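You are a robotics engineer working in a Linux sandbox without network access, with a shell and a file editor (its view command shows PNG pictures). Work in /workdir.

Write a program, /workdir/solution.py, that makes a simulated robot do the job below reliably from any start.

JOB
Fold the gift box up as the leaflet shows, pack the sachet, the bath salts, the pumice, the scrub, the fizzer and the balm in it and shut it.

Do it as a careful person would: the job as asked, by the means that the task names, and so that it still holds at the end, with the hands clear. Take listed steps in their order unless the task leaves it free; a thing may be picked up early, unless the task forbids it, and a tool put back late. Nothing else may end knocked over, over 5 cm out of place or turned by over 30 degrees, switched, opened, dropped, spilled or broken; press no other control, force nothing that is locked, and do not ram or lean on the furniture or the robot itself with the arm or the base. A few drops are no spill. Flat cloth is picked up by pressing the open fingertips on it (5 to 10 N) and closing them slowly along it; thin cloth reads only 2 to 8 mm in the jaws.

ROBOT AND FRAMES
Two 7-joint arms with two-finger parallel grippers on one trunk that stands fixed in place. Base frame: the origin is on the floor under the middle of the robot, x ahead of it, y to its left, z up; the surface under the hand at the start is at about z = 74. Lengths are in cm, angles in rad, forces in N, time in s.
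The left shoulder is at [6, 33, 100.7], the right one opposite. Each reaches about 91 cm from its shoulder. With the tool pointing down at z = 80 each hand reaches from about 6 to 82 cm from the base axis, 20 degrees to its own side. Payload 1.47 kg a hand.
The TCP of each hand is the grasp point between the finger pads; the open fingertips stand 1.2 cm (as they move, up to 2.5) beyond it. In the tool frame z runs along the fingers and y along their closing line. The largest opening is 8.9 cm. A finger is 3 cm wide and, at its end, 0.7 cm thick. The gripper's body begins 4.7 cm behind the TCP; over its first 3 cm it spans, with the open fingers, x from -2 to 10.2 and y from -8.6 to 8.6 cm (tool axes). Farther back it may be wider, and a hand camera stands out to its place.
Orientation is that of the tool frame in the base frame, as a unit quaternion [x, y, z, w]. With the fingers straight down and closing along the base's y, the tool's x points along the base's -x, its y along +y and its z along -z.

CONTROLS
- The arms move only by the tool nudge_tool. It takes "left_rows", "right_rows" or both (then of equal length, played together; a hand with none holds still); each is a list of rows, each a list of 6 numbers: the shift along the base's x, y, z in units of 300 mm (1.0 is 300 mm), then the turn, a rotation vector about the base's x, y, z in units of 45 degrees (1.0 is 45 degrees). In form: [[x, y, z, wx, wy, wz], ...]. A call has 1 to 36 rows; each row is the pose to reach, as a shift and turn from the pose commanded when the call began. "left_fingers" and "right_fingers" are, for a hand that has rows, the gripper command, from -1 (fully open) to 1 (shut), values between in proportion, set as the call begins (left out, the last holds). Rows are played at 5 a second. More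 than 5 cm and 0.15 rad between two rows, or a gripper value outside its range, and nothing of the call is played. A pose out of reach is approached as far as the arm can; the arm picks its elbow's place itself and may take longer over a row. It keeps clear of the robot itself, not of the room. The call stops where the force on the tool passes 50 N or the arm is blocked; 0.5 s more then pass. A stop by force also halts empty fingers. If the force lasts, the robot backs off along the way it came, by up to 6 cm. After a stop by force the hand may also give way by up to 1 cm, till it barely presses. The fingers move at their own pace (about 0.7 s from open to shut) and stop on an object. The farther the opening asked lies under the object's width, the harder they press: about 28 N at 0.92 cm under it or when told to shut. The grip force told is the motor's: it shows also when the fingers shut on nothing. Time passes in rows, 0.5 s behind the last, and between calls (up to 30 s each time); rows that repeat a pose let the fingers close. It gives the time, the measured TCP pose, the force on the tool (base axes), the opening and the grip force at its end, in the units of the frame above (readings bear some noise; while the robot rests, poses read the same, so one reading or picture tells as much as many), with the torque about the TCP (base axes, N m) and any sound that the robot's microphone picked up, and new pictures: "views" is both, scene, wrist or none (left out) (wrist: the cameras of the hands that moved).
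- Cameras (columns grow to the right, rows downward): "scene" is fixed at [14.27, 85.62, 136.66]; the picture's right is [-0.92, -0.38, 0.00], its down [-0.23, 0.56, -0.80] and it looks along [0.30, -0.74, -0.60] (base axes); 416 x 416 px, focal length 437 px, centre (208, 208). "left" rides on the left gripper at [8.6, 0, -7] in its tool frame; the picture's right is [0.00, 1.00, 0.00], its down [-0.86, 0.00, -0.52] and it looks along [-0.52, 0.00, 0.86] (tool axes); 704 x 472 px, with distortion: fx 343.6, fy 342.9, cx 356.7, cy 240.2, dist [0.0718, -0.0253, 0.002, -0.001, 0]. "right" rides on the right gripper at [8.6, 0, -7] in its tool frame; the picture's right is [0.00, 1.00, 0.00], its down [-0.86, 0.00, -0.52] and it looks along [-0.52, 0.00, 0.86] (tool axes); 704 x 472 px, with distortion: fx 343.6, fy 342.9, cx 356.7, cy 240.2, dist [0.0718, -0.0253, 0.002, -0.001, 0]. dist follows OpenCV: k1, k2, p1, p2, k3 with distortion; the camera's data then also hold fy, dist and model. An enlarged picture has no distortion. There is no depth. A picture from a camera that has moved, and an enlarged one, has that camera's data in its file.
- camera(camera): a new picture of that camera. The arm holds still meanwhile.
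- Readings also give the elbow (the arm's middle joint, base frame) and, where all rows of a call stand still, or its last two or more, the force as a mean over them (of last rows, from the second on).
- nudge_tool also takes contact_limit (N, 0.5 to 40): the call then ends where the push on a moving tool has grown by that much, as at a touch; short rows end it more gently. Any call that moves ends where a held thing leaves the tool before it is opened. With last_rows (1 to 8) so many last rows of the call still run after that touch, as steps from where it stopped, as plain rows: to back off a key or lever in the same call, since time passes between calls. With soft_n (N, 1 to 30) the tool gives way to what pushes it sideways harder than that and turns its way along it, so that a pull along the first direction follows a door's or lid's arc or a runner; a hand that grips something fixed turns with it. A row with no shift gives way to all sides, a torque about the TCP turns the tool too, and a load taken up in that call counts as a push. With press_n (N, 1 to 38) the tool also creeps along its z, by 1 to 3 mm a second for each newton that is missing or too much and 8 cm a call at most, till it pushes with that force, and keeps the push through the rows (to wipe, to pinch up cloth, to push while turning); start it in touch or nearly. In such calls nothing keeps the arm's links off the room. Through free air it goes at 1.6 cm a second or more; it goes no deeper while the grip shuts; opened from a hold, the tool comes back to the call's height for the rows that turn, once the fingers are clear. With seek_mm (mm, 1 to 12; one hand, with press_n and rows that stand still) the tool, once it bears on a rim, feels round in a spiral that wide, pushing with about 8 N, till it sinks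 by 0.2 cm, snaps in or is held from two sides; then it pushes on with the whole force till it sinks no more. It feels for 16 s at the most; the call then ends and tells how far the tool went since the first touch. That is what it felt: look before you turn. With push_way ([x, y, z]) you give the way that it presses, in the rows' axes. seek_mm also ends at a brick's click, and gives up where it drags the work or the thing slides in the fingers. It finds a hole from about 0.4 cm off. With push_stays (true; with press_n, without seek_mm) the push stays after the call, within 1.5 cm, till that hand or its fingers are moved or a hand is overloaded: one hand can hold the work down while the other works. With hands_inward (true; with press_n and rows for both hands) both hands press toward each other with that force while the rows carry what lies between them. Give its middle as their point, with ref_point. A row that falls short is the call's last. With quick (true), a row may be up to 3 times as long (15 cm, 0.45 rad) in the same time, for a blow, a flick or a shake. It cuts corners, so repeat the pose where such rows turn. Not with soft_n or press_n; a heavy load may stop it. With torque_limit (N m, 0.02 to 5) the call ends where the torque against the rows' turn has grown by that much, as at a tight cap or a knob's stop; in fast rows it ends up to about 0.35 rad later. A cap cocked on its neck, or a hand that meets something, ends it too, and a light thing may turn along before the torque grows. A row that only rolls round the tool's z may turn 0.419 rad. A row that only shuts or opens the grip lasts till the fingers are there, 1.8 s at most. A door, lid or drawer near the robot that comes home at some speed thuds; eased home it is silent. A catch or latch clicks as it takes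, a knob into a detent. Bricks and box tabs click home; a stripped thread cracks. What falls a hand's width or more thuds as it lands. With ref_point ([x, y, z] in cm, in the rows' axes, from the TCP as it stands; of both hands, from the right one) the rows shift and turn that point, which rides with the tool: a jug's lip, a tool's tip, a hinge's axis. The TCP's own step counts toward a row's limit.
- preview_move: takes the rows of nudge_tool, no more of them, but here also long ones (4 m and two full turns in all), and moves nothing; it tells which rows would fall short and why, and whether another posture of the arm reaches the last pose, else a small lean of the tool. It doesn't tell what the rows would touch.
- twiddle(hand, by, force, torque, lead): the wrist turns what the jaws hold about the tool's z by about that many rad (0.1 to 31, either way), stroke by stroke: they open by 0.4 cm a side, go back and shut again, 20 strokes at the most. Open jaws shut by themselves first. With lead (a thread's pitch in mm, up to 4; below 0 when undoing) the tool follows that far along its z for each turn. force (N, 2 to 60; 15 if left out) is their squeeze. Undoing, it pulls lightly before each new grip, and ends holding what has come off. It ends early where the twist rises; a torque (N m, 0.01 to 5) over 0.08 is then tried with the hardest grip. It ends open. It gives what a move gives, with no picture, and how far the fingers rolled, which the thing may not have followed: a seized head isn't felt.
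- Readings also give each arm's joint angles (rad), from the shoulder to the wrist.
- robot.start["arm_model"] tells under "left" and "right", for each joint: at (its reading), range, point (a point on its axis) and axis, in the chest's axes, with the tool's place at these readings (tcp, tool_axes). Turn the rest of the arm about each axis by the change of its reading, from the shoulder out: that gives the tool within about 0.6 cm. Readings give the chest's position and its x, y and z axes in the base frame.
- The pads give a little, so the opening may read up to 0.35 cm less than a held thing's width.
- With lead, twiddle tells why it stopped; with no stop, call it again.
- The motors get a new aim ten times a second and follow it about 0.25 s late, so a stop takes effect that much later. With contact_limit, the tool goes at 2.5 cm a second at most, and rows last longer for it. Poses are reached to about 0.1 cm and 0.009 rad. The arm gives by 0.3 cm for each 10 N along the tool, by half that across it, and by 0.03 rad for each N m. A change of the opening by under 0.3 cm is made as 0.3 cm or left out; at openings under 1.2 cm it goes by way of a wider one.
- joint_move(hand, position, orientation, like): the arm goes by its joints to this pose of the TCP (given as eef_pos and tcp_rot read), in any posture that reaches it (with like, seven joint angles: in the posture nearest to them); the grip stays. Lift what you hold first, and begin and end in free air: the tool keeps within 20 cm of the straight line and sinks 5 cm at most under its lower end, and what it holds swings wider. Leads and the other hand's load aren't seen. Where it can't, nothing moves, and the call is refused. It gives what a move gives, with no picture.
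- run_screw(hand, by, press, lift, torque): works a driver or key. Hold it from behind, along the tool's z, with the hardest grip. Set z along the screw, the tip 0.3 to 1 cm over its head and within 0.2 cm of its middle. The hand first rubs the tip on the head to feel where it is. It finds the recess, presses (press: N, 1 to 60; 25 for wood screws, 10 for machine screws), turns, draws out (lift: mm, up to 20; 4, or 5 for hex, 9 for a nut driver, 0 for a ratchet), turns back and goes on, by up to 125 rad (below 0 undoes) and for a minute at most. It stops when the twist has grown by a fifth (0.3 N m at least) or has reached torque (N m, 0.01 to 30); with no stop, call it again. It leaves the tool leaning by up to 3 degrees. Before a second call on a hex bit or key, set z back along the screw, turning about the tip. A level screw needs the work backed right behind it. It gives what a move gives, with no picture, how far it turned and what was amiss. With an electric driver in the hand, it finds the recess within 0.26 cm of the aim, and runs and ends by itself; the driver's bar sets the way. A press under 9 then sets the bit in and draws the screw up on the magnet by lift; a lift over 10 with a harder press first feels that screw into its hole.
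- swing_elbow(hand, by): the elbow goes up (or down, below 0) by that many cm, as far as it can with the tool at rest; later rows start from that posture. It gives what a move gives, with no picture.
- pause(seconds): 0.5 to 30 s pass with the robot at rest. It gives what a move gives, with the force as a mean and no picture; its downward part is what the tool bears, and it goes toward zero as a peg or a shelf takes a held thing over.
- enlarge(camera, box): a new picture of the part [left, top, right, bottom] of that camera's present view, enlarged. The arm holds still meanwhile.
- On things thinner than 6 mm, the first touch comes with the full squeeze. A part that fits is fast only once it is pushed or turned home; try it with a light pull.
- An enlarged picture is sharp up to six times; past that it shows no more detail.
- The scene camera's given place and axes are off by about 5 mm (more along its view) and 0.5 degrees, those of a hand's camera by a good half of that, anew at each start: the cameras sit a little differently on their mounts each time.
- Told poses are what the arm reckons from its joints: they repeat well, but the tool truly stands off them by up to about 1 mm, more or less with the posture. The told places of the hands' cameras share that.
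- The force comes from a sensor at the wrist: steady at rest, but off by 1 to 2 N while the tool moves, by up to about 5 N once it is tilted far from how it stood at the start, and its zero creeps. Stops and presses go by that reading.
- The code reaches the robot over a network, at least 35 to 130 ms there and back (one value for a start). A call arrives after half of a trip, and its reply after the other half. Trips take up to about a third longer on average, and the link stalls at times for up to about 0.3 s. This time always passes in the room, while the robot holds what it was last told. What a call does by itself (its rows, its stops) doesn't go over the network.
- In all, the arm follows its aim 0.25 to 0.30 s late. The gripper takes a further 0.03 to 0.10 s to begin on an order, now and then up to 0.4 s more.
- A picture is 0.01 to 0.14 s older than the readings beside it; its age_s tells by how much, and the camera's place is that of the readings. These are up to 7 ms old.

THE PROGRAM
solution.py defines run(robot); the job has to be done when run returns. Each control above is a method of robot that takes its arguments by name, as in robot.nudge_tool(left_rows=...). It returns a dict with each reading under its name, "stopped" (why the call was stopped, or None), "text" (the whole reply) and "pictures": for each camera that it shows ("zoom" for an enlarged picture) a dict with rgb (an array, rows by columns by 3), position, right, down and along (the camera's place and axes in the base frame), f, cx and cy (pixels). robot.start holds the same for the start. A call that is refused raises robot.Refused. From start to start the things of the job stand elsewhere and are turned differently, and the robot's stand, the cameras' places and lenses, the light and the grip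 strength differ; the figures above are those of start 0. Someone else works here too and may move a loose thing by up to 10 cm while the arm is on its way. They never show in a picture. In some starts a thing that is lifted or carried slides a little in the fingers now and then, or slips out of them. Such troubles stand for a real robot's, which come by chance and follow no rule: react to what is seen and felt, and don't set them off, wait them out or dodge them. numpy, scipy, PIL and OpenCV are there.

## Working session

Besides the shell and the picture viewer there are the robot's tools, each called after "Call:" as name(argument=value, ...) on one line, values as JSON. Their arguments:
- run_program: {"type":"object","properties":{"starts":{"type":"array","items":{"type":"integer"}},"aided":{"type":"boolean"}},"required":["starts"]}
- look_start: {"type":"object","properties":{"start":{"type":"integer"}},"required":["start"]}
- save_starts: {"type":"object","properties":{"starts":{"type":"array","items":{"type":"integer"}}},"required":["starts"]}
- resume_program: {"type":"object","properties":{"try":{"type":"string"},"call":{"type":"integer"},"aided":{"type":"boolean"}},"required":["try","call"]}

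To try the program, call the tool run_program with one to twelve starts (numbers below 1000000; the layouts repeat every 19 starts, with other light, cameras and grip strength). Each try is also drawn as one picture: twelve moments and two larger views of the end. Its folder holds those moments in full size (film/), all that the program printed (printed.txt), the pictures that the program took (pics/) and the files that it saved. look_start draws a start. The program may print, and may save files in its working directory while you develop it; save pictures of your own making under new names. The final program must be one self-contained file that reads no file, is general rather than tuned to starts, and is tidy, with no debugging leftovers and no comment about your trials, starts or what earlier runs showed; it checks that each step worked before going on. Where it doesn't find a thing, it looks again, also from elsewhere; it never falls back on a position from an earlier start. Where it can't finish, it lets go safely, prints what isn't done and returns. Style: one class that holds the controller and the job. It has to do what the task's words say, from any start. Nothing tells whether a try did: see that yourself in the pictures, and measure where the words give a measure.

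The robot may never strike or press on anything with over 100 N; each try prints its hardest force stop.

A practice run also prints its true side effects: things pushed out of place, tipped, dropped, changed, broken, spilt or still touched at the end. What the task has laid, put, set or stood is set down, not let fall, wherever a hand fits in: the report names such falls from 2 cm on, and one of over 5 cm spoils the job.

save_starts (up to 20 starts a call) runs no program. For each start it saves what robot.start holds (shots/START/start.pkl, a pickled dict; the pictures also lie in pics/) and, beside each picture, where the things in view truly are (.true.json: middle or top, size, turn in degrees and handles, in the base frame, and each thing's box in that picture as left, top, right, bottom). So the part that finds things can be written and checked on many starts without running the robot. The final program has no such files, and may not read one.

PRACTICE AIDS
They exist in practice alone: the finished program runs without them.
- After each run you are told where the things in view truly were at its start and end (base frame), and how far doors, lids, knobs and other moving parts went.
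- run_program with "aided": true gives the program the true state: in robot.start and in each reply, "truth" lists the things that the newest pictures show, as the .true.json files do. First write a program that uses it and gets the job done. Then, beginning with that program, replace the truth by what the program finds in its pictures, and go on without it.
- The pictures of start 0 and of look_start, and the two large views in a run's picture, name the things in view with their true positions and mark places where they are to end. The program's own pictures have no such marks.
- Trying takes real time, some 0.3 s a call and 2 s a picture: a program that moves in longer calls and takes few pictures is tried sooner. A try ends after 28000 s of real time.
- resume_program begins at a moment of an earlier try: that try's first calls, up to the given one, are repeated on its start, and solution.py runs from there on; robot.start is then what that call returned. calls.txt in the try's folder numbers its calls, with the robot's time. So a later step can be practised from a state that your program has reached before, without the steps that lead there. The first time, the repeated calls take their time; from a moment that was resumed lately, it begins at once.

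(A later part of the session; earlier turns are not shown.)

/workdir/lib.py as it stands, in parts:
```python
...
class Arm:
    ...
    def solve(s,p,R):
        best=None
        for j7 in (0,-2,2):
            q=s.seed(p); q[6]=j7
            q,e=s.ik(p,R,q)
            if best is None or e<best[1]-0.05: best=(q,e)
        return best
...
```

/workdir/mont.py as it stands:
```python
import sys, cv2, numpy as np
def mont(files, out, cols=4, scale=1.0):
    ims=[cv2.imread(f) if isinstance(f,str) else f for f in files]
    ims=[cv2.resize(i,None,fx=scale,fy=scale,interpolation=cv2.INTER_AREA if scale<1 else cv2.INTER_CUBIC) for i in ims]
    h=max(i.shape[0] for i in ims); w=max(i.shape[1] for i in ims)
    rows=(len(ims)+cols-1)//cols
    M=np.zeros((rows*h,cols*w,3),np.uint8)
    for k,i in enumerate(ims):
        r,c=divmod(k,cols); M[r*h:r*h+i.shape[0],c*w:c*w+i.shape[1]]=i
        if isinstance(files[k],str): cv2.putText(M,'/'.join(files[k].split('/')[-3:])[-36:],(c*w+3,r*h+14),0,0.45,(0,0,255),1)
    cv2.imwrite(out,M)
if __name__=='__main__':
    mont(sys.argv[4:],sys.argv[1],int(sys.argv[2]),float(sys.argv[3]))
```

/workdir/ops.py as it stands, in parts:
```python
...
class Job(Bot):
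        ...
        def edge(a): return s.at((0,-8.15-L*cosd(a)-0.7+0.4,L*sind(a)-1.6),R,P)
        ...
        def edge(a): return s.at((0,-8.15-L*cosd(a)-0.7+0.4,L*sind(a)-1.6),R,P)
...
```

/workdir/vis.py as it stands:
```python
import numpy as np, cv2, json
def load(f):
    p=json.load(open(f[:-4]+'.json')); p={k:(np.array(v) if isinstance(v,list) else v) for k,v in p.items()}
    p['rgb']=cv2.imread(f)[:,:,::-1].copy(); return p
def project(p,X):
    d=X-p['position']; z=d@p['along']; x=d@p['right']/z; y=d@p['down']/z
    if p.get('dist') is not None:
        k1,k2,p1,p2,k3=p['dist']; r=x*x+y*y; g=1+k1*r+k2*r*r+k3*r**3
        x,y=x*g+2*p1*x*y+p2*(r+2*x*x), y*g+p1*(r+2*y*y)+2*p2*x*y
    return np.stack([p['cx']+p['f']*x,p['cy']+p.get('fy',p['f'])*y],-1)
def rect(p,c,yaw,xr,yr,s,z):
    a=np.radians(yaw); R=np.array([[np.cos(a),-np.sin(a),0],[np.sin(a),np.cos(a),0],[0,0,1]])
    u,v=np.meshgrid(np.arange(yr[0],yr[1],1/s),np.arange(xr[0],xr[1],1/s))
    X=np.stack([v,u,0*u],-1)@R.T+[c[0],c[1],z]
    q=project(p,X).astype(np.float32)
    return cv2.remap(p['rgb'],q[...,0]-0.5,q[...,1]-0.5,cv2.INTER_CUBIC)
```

View /workdir/v/a.png

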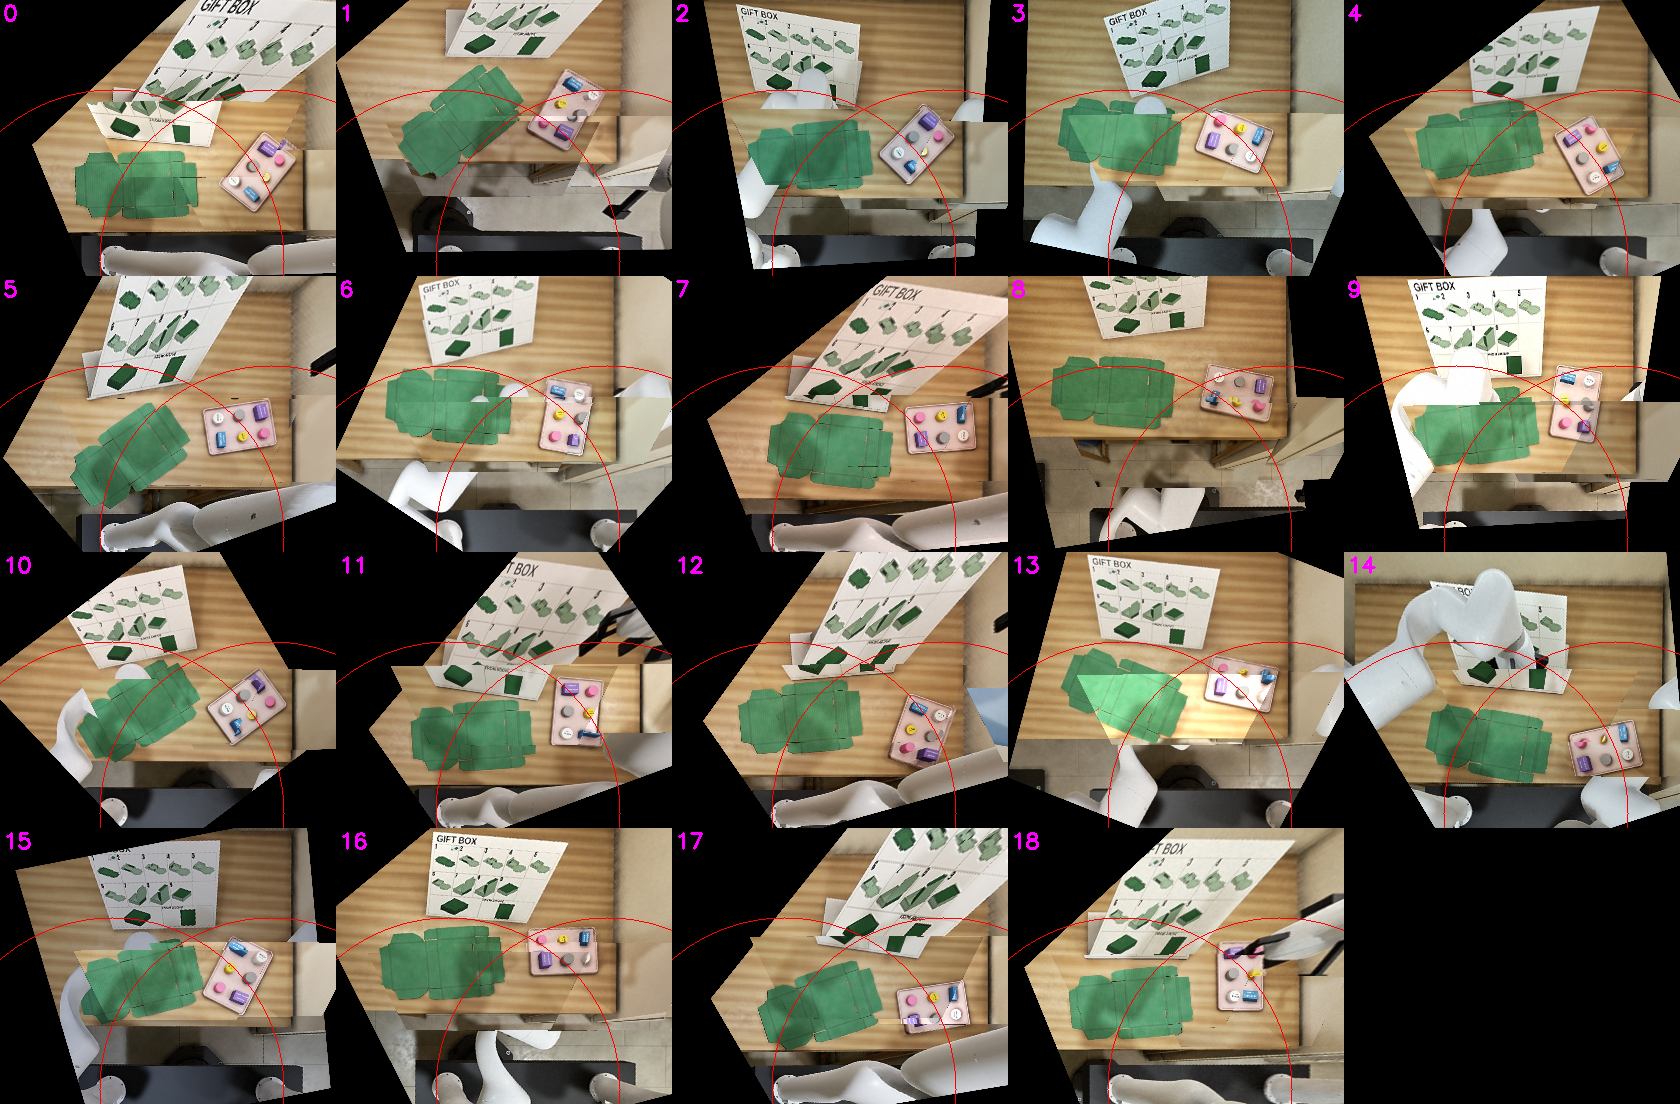

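```bash
cd /workdir && ls runs/013_start0/pics | head -30; ls runs/047_start18/pics | head -4; cat runs/013_start0/pics/001*.json | head -c 900; echo; python3 - <<'EOF'
import pickle,numpy as np,json,glob
from scipy.spatial.transform import Rotation as Rot
np.set_printoptions(precision=1,suppress=True,linewidth=200)
for s in range(19):
    d=pickle.load(open(f'shots/{s}/start.pkl','rb'))
    z=[t['centre'][2] for f in glob.glob(f'shots/{s}/pics/*.true.json') for t in (lambda d: d if isinstance(d,list) else d['things'])(json.load(open(f))) if t['name']=='gift box']
    print(s,*[(np.array(d[h+'_eef_pos']).round().tolist(),np.array(d[h+'_joint angles']).round(1).tolist()) for h in ('left','right')],z[:1],Rot.from_quat(d['right_tcp_rot']).as_matrix()[:,2])
print({k:(v if k!='rgb' else v.shape) for k,v in d['pictures']['left'].items()})
EOF
```

```text
000_left.json
000_left.png
000_right.json
000_right.png
000_scene.json
000_scene.png
004_left.json
004_left.png
005_right.json
005_right.png
006_scene.json
006_scene.png
307_scene.json
307_scene.png
310_scene.json
310_scene.png

0 ([52.0, -0.0, 103.0], [0.3, 0.3, 0.4, 1.5, -0.1, 1.4, -2.4]) ([30.0, -35.0, 105.0], [-1.2, -1.1, 0.6, 2.4, 0.5, 1.7, 2.3]) [74.1] [ 0.  0. -1.]
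1 ([44.0, 15.0, 103.0], [0.7, -0.2, -0.2, 2.1, -0.1, 1.3, -2.7]) ([48.0, -23.0, 100.0], [1.3, -0.3, -0.9, 2.1, -0.2, 1.2, -2.7]) [74.1] [ 0.  0. -1.]
2 ([49.0, 12.0, 103.0], [0.3, -0.0, 0.1, 1.9, 0.0, 1.3, -2.7]) ([39.0, -25.0, 108.0], [1.3, -0.7, -0.7, 2.1, -0.5, 1.6, -2.4]) [74.1] [ 0.  0. -1.]
3 ([50.0, 17.0, 98.0], [0.3, -0.0, 0.1, 2.0, 0.0, 1.1, -2.8]) ([42.0, -18.0, 108.0], [1.5, -0.5, -0.8, 2.0, -0.4, 1.5, -2.4]) [74.1] [ 0.  0. -1.]
4 ([38.0, 7.0, 106.0], [0.8, -0.2, -0.1, 2.0, -0.0, 1.3, -2.4]) ([41.0, -22.0, 108.0], [1.4, -0.6, -0.8, 2.1, -0.4, 1.5, -2.4]) [74.1] [ 0.  0. -1.]
5 ([39.0, 5.0, 108.0], [0.6, -0.2, 0.0, 1.9, 0.0, 1.4, -2.4]) ([40.0, -23.0, 108.0], [1.3, -0.7, -0.8, 2.1, -0.4, 1.6, -2.4]) [74.1] [ 0. -0. -1.]
6 ([44.0, 15.0, 100.0], [1.4, -0.3, -0.9, 2.1, -0.2, 1.2, -2.5]) ([47.0, -22.0, 99.0], [1.4, -0.3, -1.1, 2.1, -0.3, 1.2, -2.6]) [74.1] [ 0.  0. -1.]
7 ([46.0, -2.0, 101.0], [0.4, 0.2, 0.3, 1.7, -0.1, 1.3, -2.4]) ([40.0, -35.0, 106.0], [-1.1, -0.7, 0.7, 2.2, 0.4, 1.5, 2.6]) [74.1] [ 0.  0. -1.]
8 ([38.0, 11.0, 107.0], [0.8, -0.3, -0.1, 2.1, -0.0, 1.4, -2.5]) ([41.0, -22.0, 106.0], [1.4, -0.6, -0.8, 2.1, -0.4, 1.5, -2.4]) [74.1] [ 0.  0. -1.]
9 ([43.0, 16.0, 99.0], [0.7, -0.2, -0.2, 2.2, -0.1, 1.2, -2.7]) ([40.0, -23.0, 105.0], [1.3, -0.7, -0.8, 2.2, -0.5, 1.5, -2.4]) [74.1] [ 0.  0. -1.]
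10 ([45.0, 9.0, 98.0], [0.5, -0.0, 0.1, 2.1, 0.0, 1.1, -2.6]) ([43.0, -31.0, 105.0], [-1.1, -0.7, 0.9, 2.1, 0.5, 1.5, 2.7]) [74.1] [ 0.  0. -1.]
11 ([45.0, 11.0, 105.0], [0.5, -0.1, 0.0, 1.9, 0.0, 1.3, -2.6]) ([50.0, -39.0, 99.0], [-1.6, -0.5, 1.3, 2.0, 0.5, 1.3, 2.6]) [74.1] [ 0. -0. -1.]
12 ([46.0, 1.0, 104.0], [0.5, 0.1, 0.2, 1.7, -0.0, 1.3, -2.5]) ([38.0, -86.0, 102.0], [-1.7, 1.0, 1.4, 1.1, -1.0, 1.7, 2.5]) [74.1] [ 0.  0. -1.]
13 ([45.0, 10.0, 100.0], [0.5, -0.1, 0.1, 2.0, 0.0, 1.2, -2.6]) ([48.0, -21.0, 98.0], [1.3, -0.2, -1.0, 2.1, -0.2, 1.1, -2.7]) [74.1] [ 0.  0. -1.]
14 ([46.0, 1.0, 101.0], [0.4, 0.1, 0.3, 1.8, -0.0, 1.3, -2.4]) ([32.0, -41.0, 99.0], [-1.0, -0.8, 0.5, 2.6, 0.4, 1.3, 2.4]) [74.1] [ 0.  0. -1.]
15 ([45.0, 9.0, 100.0], [0.5, -0.0, 0.1, 2.0, 0.0, 1.2, -2.6]) ([47.0, -25.0, 102.0], [1.2, -0.3, -0.9, 2.1, -0.3, 1.3, -2.7]) [74.1] [ 0.  0. -1.]
16 ([41.0, 21.0, 104.0], [0.7, -0.4, -0.3, 2.2, -0.1, 1.3, -2.7]) ([42.0, -20.0, 108.0], [1.4, -0.5, -0.8, 2.0, -0.4, 1.5, -2.4]) [74.1] [ 0.  0. -1.]
17 ([46.0, -1.0, 106.0], [0.4, 0.2, 0.3, 1.6, -0.0, 1.4, -2.4]) ([44.0, -39.0, 108.0], [-1.2, -0.5, 0.8, 2.0, 0.4, 1.5, 2.6]) [74.1] [ 0. -0. -1.]
18 ([42.0, 19.0, 102.0], [0.7, -0.3, -0.3, 2.2, -0.1, 1.2, -2.7]) ([34.0, -19.0, 100.0], [1.1, -0.6, -0.5, 2.4, -0.3, 1.3, -2.4]) [74.1] [ 0.  0. -1.]
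{'position': array([ 33.8,  18.9, 108.9]), 'right': array([-0.,  1., -0.]), 'down': array([0.9, 0. , 0.5]), 'along': array([ 0.5,  0. , -0.9]), 'f': 343.6, 'cx': 356.7, 'cy': 240.2, 'fy': 342.9, 'dist': array([ 0.1, -0. ,  0. , -0. ,  0. ]), 'model': 'radial', 'age_s': 0.032, 'rgb': (472, 704, 3)}cat: 'runs/013_start0/pics/001*.json': No such file or directory
```

```bash
cd /workdir && python3 mont.py v/a.png 4 0.66 shots/12/pics/000_scene.png shots/12/pics/000_right.png shots/14/pics/000_scene.png shots/13/pics/000_left.png runs/013_start{0,1,8,14}/pics/004_left.png runs/013_start{0,1,8,14}/pics/005_right.png; cat runs/013_start0/calls.txt; cat runs/013_start0/pics/004_left.json
```

```text
1 3.3 s joint_move
2 7.5 s joint_move
3 7.5 s camera
4 7.6 s camera
5 7.6 s camera
{"position": [39.71, 24.45, 121.94], "right": [0.0371, -0.9993, 0.0015], "down": [-0.9993, -0.0371, 0.0016], "along": [-0.0015, -0.0015, -1.0], "f": 343.6, "cx": 356.7, "cy": 240.2, "fy": 342.9, "dist": [0.0718, -0.0253, 0.002, -0.001, 0], "model": "radial", "age_s": 0.022}
```

View /workdir/v/a.png

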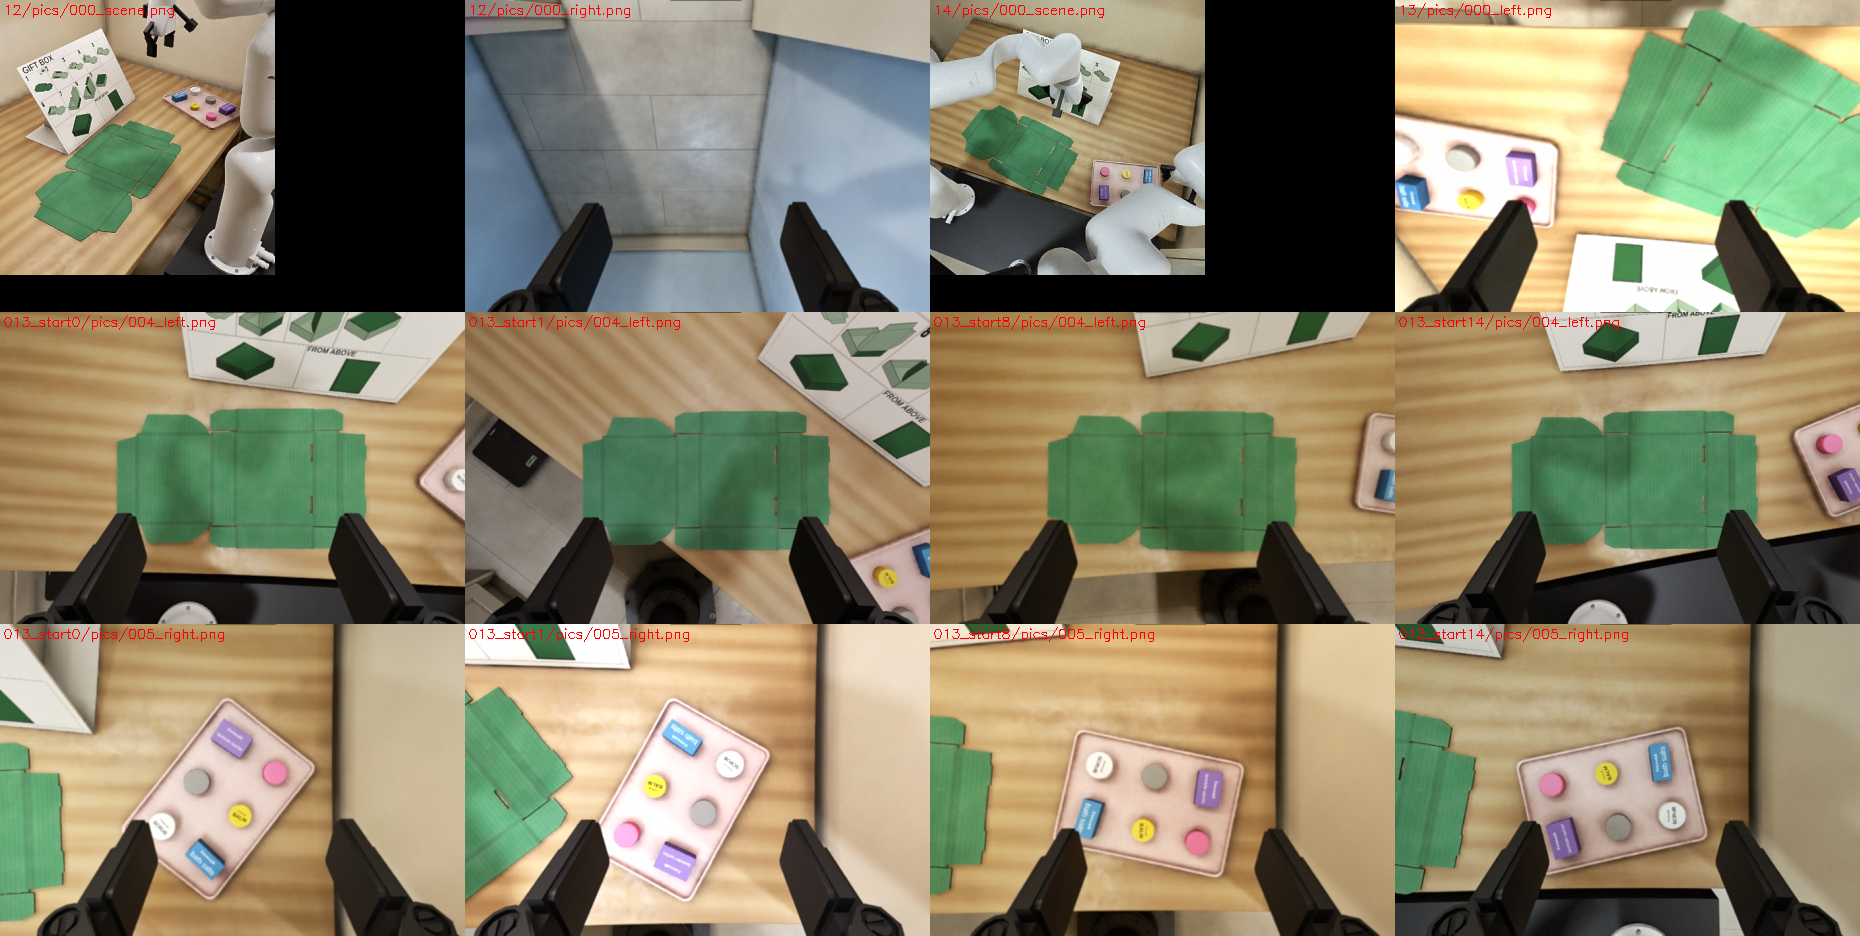

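```bash
cd /workdir && python3 - <<'EOF'
from vis import *
import pickle
p=load('shots/12/pics/000_right.png')
d=pickle.load(open('shots/12/start.pkl','rb')); print(d['right_elbow'],np.array(d['arm_model']['right']['point'])+[0,0,100.7])
def hit(u,v,z=0):
    r=p['along']+p['right']*(u-p['cx'])/p['f']+p['down']*(v-p['cy'])/p['f']; return (p['position']+r*(z-p['position'][2])/r[2]).round()
for q in ((465,55),(440,355),(185,355),(25,55),(435,45),(435,0),(65,0),(60,45)): print(q,hit(*q))
EOF
python3 mont.py v/a.png 3 1 shots/12/pics/000_right.png shots/12/pics/000_left.png shots/12/pics/000_scene.png
```

```text
[8.51, -57.97, 116.7] [[  6.   -33.   100.7 ]
 [  6.   -33.   100.7 ]
 [  3.33 -57.   117.3 ]
 [  8.46 -57.97 116.71]
 [ 31.82 -82.06 127.06]
 [ 31.82 -82.06 127.06]
 [ 38.07 -86.41 117.37]]
(465, 55) [ 35. -56.   0.]
(440, 355) [158. -47.   0.]
(185, 355) [ 158. -166.    0.]
(25, 55) [  35. -180.    0.]
(435, 45) [ 32. -65.   0.]
(435, 0) [ 22. -66.  -0.]
(65, 0) [  22. -163.    0.]
(60, 45) [  33. -169.    0.]
```

View /workdir/v/a.png

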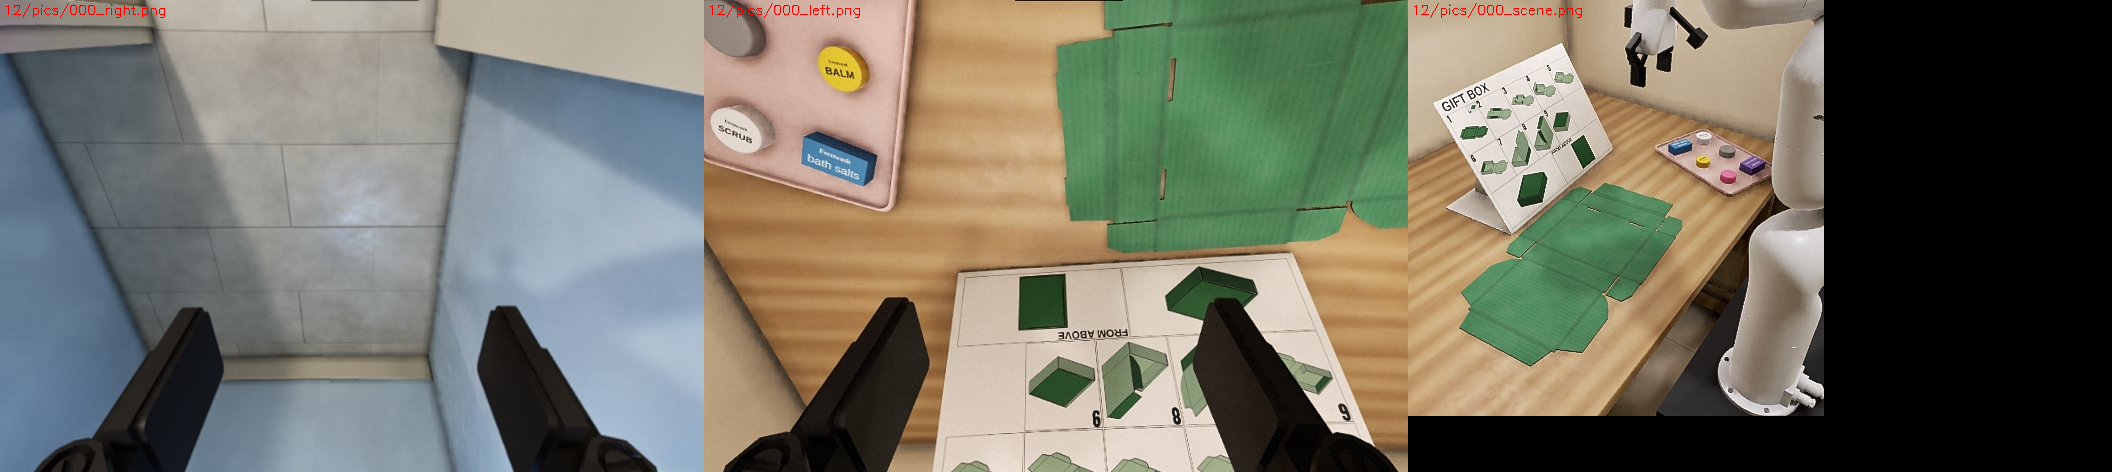

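```bash
mkdir -p /workdir/src && cd /workdir && cat > src/a_head.py <<'EOF'
"""Fold the gift box, pack the six toiletries into it and shut it.

Lengths are in cm and angles in degrees. The box frame has its origin on the table under the middle of the
base panel, x pointing away from the robot and y toward the lid. Every crease is folded past its final
angle and held, since card springs back, and every step is checked by fitting a model of the card to the
hand cameras' pictures.
"""
import math

import cv2
import numpy as np
from scipy.spatial.transform import Rotation

TABLE = 74.0
CARD = 0.3
SHOULDER = {'left': np.array([6.0, 33.0]), 'right': np.array([6.0, -33.0])}
OPEN = 8.89
PAD = 0.6
NEAR, FAR = -1, 1
SIDE = {NEAR: 'near', FAR: 'far'}


def vec(*values):
    return np.array(values, float)


def sin(angle):
    return math.sin(math.radians(angle))


def cos(angle):
    return math.cos(math.radians(angle))


def wrap(angle, period=360):
    return (angle + period / 2) % period - period / 2


def turn(axis, angle):
    return cv2.Rodrigues(vec(*axis) * math.radians(angle))[0]


def yawed(angle):
    return turn((0, 0, 1), angle)


def reach_of_tips(opening):
    """How far the fingertips stand beyond the TCP; they swing on arcs as the jaws close."""
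    return math.sqrt(5.5 ** 2 - (opening / 2 - 0.9) ** 2) - 3.0


def blank_panels():
    """The flat blank: name -> (parent, point on the crease, direction away from it, convex outline)."""
    def band(y0, y1, half0, half1):
        return [(-half0, y0), (half0, y0), (half1, y1), (-half1, y1)]

    panels = {'base': (None, (0, 0), (0, 1), band(-8.15, 8.15, 9.65, 9.65)),
              'front wall': ('base', (0, -8.15), (0, -1), band(-8.15, -12.95, 9.85, 9.85)),
              'wall top': ('front wall', (0, -12.95), (0, -1), band(-12.95, -13.65, 9.6, 9.6)),
              'inner wall': ('wall top', (0, -13.65), (0, -1), band(-13.65, -18.35, 9.4, 9.1)),
              'back wall': ('base', (0, 8.15), (0, 1), band(8.15, 12.95, 9.7, 9.7)),
              'lid': ('back wall', (0, 12.95), (0, 1), band(12.95, 28.3, 9.2, 9.2)),
              'flap': ('lid', (0, 28.3), (0, 1), band(28.3, 32.3, 8.6, 7.5))}
    for k, side in SIDE.items():
        wall = side + ' wall'
        panels[wall] = ('base', (9.65 * k, 0), (k, 0),
                        [(9.65 * k, -7.85), (14.47 * k, -7.85), (14.47 * k, 7.85), (9.65 * k, 7.85)])
        for end, e, tip in (('front', -1, 13.9), ('back', 1, 13.4)):
            ear = [(10, 7.85), (14.3, 7.85), (14.3, tip - 2), (13.3, tip), (10, tip)]
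            panels[f'{side} {end} ear'] = (wall, (0, 7.8 * e), (0, e), [(x * k, y * e) for x, y in ear])
        wing = [(9.18 + d, 13.6 + 0.27 * d * d) for d in range(5)] + [(13.2, 26.2), (9.18, 27.7)]
        panels[side + ' wing'] = ('lid', (9.18 * k, 0), (k, 0), [(x * k, y) for x, y in wing])
    return panels


PANELS = blank_panels()
PLACE = ('x', 'y', 'yaw')
EOF
cat > src/c_see.py <<'EOF'
    # The card as the cameras see it

    def frames(self, state):
        """For each panel, the rotation and shift that take it from the flat blank to the base frame."""
        frames = {}
        for name, (parent, point, (u, v), _) in PANELS.items():
            if parent is None:
                frames[name] = yawed(state['yaw']), vec(state['x'], state['y'], state['z'])
            else:
                (rot, shift), fold = frames[parent], turn((v, -u, 0), state[name])
                pivot = vec(*point, CARD / 2)
                frames[name] = rot @ fold, shift + rot @ (pivot - fold @ pivot)
        return frames

    @staticmethod
    def eye(picture, state):
        """Place and axes of a picture's camera, corrected for how it sits on its mount."""
        axes = np.column_stack([picture['right'], picture['down'], picture['along']])
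        error = vec(*(state.get((picture['camera'], i), 0) for i in range(6)))
        return picture['position'] + axes @ error[:3], axes @ turn(error[3:], 1)

    def project(self, picture, state, points):
        """Base-frame points as directions (x / z, y / z) from the camera."""
        place, axes = self.eye(picture, state)
        seen = (points - place) @ axes
        return seen[..., :2] / np.maximum(seen[..., 2:], 1e-3)

    @staticmethod
    def sample(picture, image, rays):
        """The image's values in a two-dimensional array of directions; nan outside the picture."""
        x, y = np.moveaxis(np.clip(rays, -1.4, 1.4), -1, 0)
        k1, k2, p1, p2, k3 = picture.get('dist', np.zeros(5))
        r = x * x + y * y
        gain = 1 + r * (k1 + r * (k2 + r * k3))
        u = picture['cx'] + picture['f'] * (x * gain + 2 * p1 * x * y + p2 * (r + 2 * x * x))
        v = picture['cy'] + picture.get('fy', picture['f']) * (y * gain + p1 * (r + 2 * y * y) + 2 * p2 * x * y)
        return cv2.remap(image, np.float32(u - 0.5), np.float32(v - 0.5), cv2.INTER_LINEAR,
                         borderValue=(math.nan,) * 3)

    @staticmethod
    def prepared(picture, camera):
        rgb = cv2.GaussianBlur(np.float32(picture['rgb']), (0, 0), 0.8)
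        red, green, blue = cv2.split(rgb)
        picture = {key: np.asarray(value) for key, value in picture.items() if value is not None}
        picture.update(camera=camera, rgb=rgb, contrast=green - red,
                       green=np.minimum(green - red, 2 * (green - blue) + 4) / (green + red + 12))
        return picture

    def first_hit(self, picture, state, frames, rays):
        """Depth of the card along each direction, and whether a green face is met there, not a cut edge."""
        place, axes = self.eye(picture, state)
        ways = np.column_stack([rays, np.ones(len(rays))]) @ axes.T
        depth, face = np.full(len(rays), np.inf), np.zeros(len(rays), bool)
        for name, (rot, shift) in frames.items():
            normals, limits = self.bounds[name]
            rate = ways @ (rot @ normals.T)
            room = limits - normals @ (rot.T @ (place - shift))
            crossing = room / np.where(abs(rate) < 1e-9, 1e-9, rate)
            entry = np.where(rate < 0, crossing, -np.inf)
            first = entry.max(1)
            hit = (first < np.where(rate < 0, np.inf, crossing).min(1)) & (first > 0) & (first < depth)
            depth[hit], face[hit] = first[hit], ~self.cut[name][entry.argmax(1)[hit]]
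        return depth, face

    def rims(self, frames, picked=slice(None), ahead=0.0):
        """Base-frame points on the panels' outlines."""
        index = self.rim_panel[picked]
        rots, shifts = (np.array(part)[index] for part in zip(*frames.values()))
        return np.einsum('nij,nj->ni', rots, self.rim[picked] + ahead * self.rim_way[picked]) + shifts

    def match(self, picture, state, radius):
        """Find the borders of green that the model predicts, each within `radius` pixels along its normal.

        Gives the outline points in view, their normals, where the borders were seen, and which were found.
        """
        frames, pixel = self.frames(state), 1 / picture['f']
        place, axes = self.eye(picture, state)
        points = self.rims(frames)
        rays = self.project(picture, state, points)
        normals = (self.project(picture, state, self.rims(frames, ahead=0.1)) - rays)[:, ::-1] * (1, -1)
        normals /= np.linalg.norm(normals, axis=1, keepdims=True) + 1e-12
        picked = np.flatnonzero(np.isfinite(self.sample(picture, picture['green'], rays[None])[0]))
        points, rays, normals = points[picked], rays[picked], normals[picked]
        depth = (points - place) @ axes[:, 2]
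        (_, ahead), (_, behind), (front, just_ahead), (rear, just_behind) = (
            self.first_hit(picture, state, frames, rays + normals * pixel * step) for step in (2, -2, 0.2, -0.2))
        shown = (ahead != behind) & (ahead == just_ahead) & (behind == just_behind)
        shown &= abs(np.minimum(front, rear) - depth) < 0.4
        picked, rays, normals = picked[shown], rays[shown], (normals * np.where(ahead, 1, -1)[:, None])[shown]
        if not len(picked):
            return picked, normals, rays, np.zeros(0, bool)
        steps = np.arange(-radius - 2, radius + 2.1, 0.5)
        grid = rays[:, None] + normals[:, None] * steps[:, None] * pixel
        green, contrast = (np.nan_to_num(self.sample(picture, picture[key], grid), nan=0.07)
                           for key in ('green', 'contrast'))
        inner, outer = green[:, 8:], green[:, :-8]
        slope = (contrast[:, 5:-3] - contrast[:, 3:-5]).clip(0)
        slope *= (inner > 0.1) & (outer < 0.45 * inner)
        best = (slope * np.exp(-(steps[4:-4] / radius) ** 2)).argmax(1)
        weight = slope ** 3 * (abs(np.arange(slope.shape[1]) - best[:, None]) <= 3)
        offset = weight @ steps[4:-4] / (weight.sum(1) + 1e-9)
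        return picked, normals, rays + normals * offset[:, None] * pixel, slope.max(1) > 2.5

    def fit(self, pictures, state, spreads, radii=(12, 8, 5, 3, 3)):
        """Refine the state's entries named in `spreads` (how far each may be off) against the pictures."""
        state, keys = dict(state), list(spreads)
        spread, guess = vec(*spreads.values()), vec(*(state.setdefault(key, 0.0) for key in keys))
        for radius in radii:
            found = [[part[hit] for part in parts]
                     for *parts, hit in (self.match(picture, state, radius) for picture in pictures)]

            def misses(values):
                trial = {**state, **dict(zip(keys, values))}
                frames = self.frames(trial)
                return np.concatenate([
                    ((self.project(picture, trial, self.rims(frames, picked)) - seen) * normals).sum(1)
                    * picture['f'] for picture, (picked, normals, seen) in zip(pictures, found)])

            values = vec(*(state[key] for key in keys))
            miss = misses(values)
            slopes = np.column_stack([(misses(values + step) - miss) / 0.01 for step in 0.01 * np.eye(len(keys))])
            change = np.zeros(len(keys))
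            for scale in (radius, radius / 2, radius / 3, radius / 4):
                weighted = slopes.T * 0.1 / (1 + ((miss + slopes @ change) / scale) ** 2) ** 2
                change = np.linalg.solve(weighted @ slopes + np.diag(spread ** -2.0),
                                         (guess - values) / spread ** 2 - weighted @ miss)
            state.update(zip(keys, values + change))
        return state

    def support(self, pictures, state, panels=PANELS):
        """How many of these panels' predicted borders the pictures show, and how many they should."""
        chosen = np.isin(self.rim_panel, [list(PANELS).index(name) for name in panels])
        found = np.concatenate([hit[chosen[picked]]
                                for picked, _, _, hit in (self.match(p, state, 2) for p in pictures)])
        return found.sum(), len(found)

    def search(self, pictures, state, span, step, yaws):
        """The place, within `span` of the state's, where the most of the card falls on green."""
        frames = self.frames({**state, 'x': 0, 'y': 0, 'yaw': 0})
        points = self.rims(frames, np.flatnonzero(self.rim[:, 2] > 0)[::4])
        offsets = np.arange(-span, span + 0.01, step)
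        places = vec(*((state['x'] + dx, state['y'] + dy, 0) for dx in offsets for dy in offsets))
        scores = np.zeros((len(yaws), len(places)))
        for picture in pictures:
            votes = cv2.blur(np.float32(np.where(picture['green'] > 0.1, 1, -1)), (5, 5))
            for row, yaw in zip(scores, yaws):
                rays = self.project(picture, state, places[:, None] + points @ yawed(yaw).T)
                row += np.nan_to_num(self.sample(picture, votes, rays)).mean(1)
        i, j = np.unravel_index(scores.argmax(), scores.shape)
        return {**state, 'x': places[j, 0], 'y': places[j, 1], 'yaw': yaws[i]}, scores.max()

    def build_model(self):
        """Each panel as a convex solid, and points along the outlines of both its faces."""
        self.bounds, self.cut, rim, ways, owners = {}, {}, [], [], []
        for index, (name, (_, _, _, outline)) in enumerate(PANELS.items()):
            corners = vec(*outline)
            creases = [(vec(*point), vec(*way)) for other, (parent, point, way, _) in PANELS.items()
                       if parent and name in (other, parent)]
            normals, limits, cut = [(0, 0, 1), (0, 0, -1)], [CARD, 0], [False, False]
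            for a, b in zip(corners, np.roll(corners, -1, 0)):
                length = np.linalg.norm(b - a)
                way = (b - a) / length
                normal = vec(way[1], -way[0])
                normal *= np.sign(normal @ (a - corners.mean(0)))
                crease = any(max(abs((a - point) @ out), abs((b - point) @ out)) < 0.1 for point, out in creases)
                normals.append((*normal, 0))
                limits.append(normal @ a + 0.1 * crease)
                cut.append(not crease)
                for along in np.arange(0.4, length - 0.3, 0.7):
                    rim += [(*(a + way * along + normal * 0.1 * crease), z) for z in (0, CARD)]
                    ways += [(*way, 0)] * 2
                    owners += [index] * 2
            self.bounds[name], self.cut[name] = (vec(*normals), vec(*limits)), np.array(cut)
        self.rim, self.rim_way, self.rim_panel = vec(*rim), vec(*ways), np.array(owners)

EOF
cat > vt.py <<'EOF'
import time,glob,sys,json,pickle
exec(open('src/a_head.py').read()+'\n\nclass V:\n'+open('src/c_see.py').read())
import vis
v=V(); v.build_model()
def load(f):
    p=vis.load(f); return v.prepared(p,f.split('_')[-1][:-4])
def flat(x=0,y=0,yaw=0,**k): return {**dict.fromkeys(PANELS,0.0),'x':x,'y':y,'z':74.0,'yaw':yaw,**{a.replace('_',' '):b for a,b in k.items()}}
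def draw(p,st,radius=3,S=1):
    im=cv2.resize(np.uint8(p['rgb'][:,:,::-1]),None,fx=S,fy=S,interpolation=cv2.INTER_CUBIC)
    picked,n,seen,hit=v.match(p,st,radius)
    H,W=p['green'].shape; uv=np.float32(np.dstack(np.meshgrid(np.arange(W),np.arange(H))+(np.zeros((H,W)),)))
    q=v.sample(p,uv,v.project(p,st,v.rims(v.frames(st),picked))[None])[0]
    for (a,b,_),h in zip(q,hit):
        if np.isfinite(a): cv2.circle(im,(int((a+.5)*S),int((b+.5)*S)),1,(255,255,0) if h else (0,0,255),-1)
    return im
def show(ims,cols=3):
    H=max(i.shape[0] for i in ims); W=max(i.shape[1] for i in ims)
    ims=[np.pad(i,((0,H-i.shape[0]),(0,W-i.shape[1]),(0,0))) for i in ims]
    while len(ims)%cols: ims.append(ims[0]*0)
    cv2.imwrite('v/a.png',np.vstack([np.hstack(ims[i:i+cols]) for i in range(0,len(ims),cols)]))
def truth(s):
    for f in sorted(glob.glob(f'shots/{s}/pics/*.true.json')):
        d=json.load(open(f))
        for t in (d if isinstance(d,list) else d['things']):
            if t['name']=='gift box': return t['centre'][:2],t['yaw']
EOF
cat > t1.py <<'EOF'
from vt import *
print(len(v.rim))
ims=[]
for s in range(19):
    t=time.time()
    P=[load(f'shots/{s}/pics/000_{c}.png') for c in ('scene','left','right')]
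    st,sc=v.search(P,flat(52,15),30,2.5,np.arange(-180,180,8.0)); t1=time.time()-t
    s2=v.fit(P[:2],st,dict(x=2,y=2,yaw=5))
    print(s,truth(s),round(sc,2),[round(float(st[k]),1) for k in PLACE],[round(float(s2[k]),2) for k in PLACE],v.support(P[:2],s2),round(t1,1),round(time.time()-t-t1,1))
    if s in (0,1,5,8,14,16):
        p=load(f'runs/013_start{s}/pics/004_left.png'); s3=v.fit([p],s2,dict(x=2,y=2,yaw=5,z=0.5)); print('    ',[round(float(s3[k]),2) for k in PLACE+('z',)],v.support([p],s3)); ims.append(draw(p,s3))
show(ims)
EOF
python3 t1.py
```

```text
1608
0 ([38.0, 16.4], 2.0) 1.03 [37.0, 17.5, -4.0] [38.03, 16.61, 0.18] (np.int64(198), 300) 0.7 0.1
     [38.29, 16.19, 2.1, 74.38] (np.int64(230), 249)
1 ([67.9, 23.4], 38.0) 1.57 [67.0, 25.0, 36.0] [67.88, 23.83, 38.31] (np.int64(385), 498) 0.6 0.1
     [67.81, 23.18, 38.4, 73.98] (np.int64(234), 249)
2 ([50.4, 15.8], 5.0) 1.38 [49.5, 17.5, 4.0] [50.13, 15.79, 4.8] (np.int64(269), 429) 0.6 0.1
3 ([57.6, 26.9], -8.0) 0.95 [59.5, 37.5, 172.0] [60.1, 39.78, 168.44] (np.int64(276), 555) 0.6 0.1
4 ([57.3, 16.7], 9.0) 1.53 [57.0, 30.0, -180.0] [55.96, 30.74, -174.66] (np.int64(214), 524) 0.7 0.1
5 ([44.0, 20.7], 35.0) 1.55 [42.0, 22.5, 44.0] [43.68, 20.54, 34.85] (np.int64(324), 386) 0.6 0.1
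     [44.39, 20.83, 34.87, 73.44] (np.int64(212), 249)
6 ([59.8, 25.8], -4.0) 1.09 [59.5, 40.0, -180.0] [61.0, 39.71, -181.36] (np.int64(168), 445) 0.6 0.1
7 ([42.4, 7.2], -6.0) 1.34 [42.0, 10.0, -4.0] [42.53, 7.47, -5.76] (np.int64(260), 328) 0.6 0.1
8 ([66.1, 29.2], -4.0) 1.46 [69.5, 42.5, 172.0] [68.16, 43.42, 172.48] (np.int64(300), 525) 0.6 0.1
     [67.95, 42.69, 175.08, 74.19] (np.int64(91), 249)
9 ([52.3, 18.1], 7.0) 1.11 [52.0, 20.0, 12.0] [52.25, 18.32, 7.08] (np.int64(277), 457) 0.6 0.1
10 ([52.0, 16.9], 32.0) 0.87 [52.0, 17.5, 20.0] [52.08, 17.08, 31.61] (np.int64(355), 427) 0.6 0.1
11 ([38.5, 17.1], 4.0) 1.1 [37.0, 27.5, -172.0] [37.29, 29.9, -172.56] (np.int64(162), 332) 0.6 0.1
12 ([46.7, 19.7], 5.0) 1.19 [47.0, 22.5, 4.0] [46.44, 19.87, 5.17] (np.int64(367), 368) 0.6 0.1
13 ([53.7, 25.8], -23.0) 0.95 [57.0, 40.0, 164.0] [58.38, 38.87, 160.72] (np.int64(196), 554) 0.6 0.1
14 ([33.8, 13.2], -10.0) 0.91 [34.5, 15.0, -4.0] [35.03, 12.94, -10.43] (np.int64(318), 401) 0.6 0.1
     [33.94, 13.28, -9.82, 73.71] (np.int64(222), 248)
15 ([52.5, 15.0], 14.0) 0.79 [52.0, 15.0, 20.0] [52.51, 15.39, 13.97] (np.int64(390), 506) 0.6 0.1
16 ([58.4, 28.8], 4.0) 1.55 [59.5, 30.0, 12.0] [58.73, 29.06, 4.36] (np.int64(472), 547) 0.6 0.1
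     [58.34, 29.04, 4.25, 73.7] (np.int64(222), 248)
17 ([42.9, 12.2], 18.0) 1.22 [42.0, 12.5, 20.0] [42.82, 11.86, 18.02] (np.int64(311), 350) 0.6 0.1
18 ([42.1, 22.1], 5.0) 1.48 [42.0, 25.0, 12.0] [42.38, 22.46, 5.33] (np.int64(400), 417) 0.6 0.1
```

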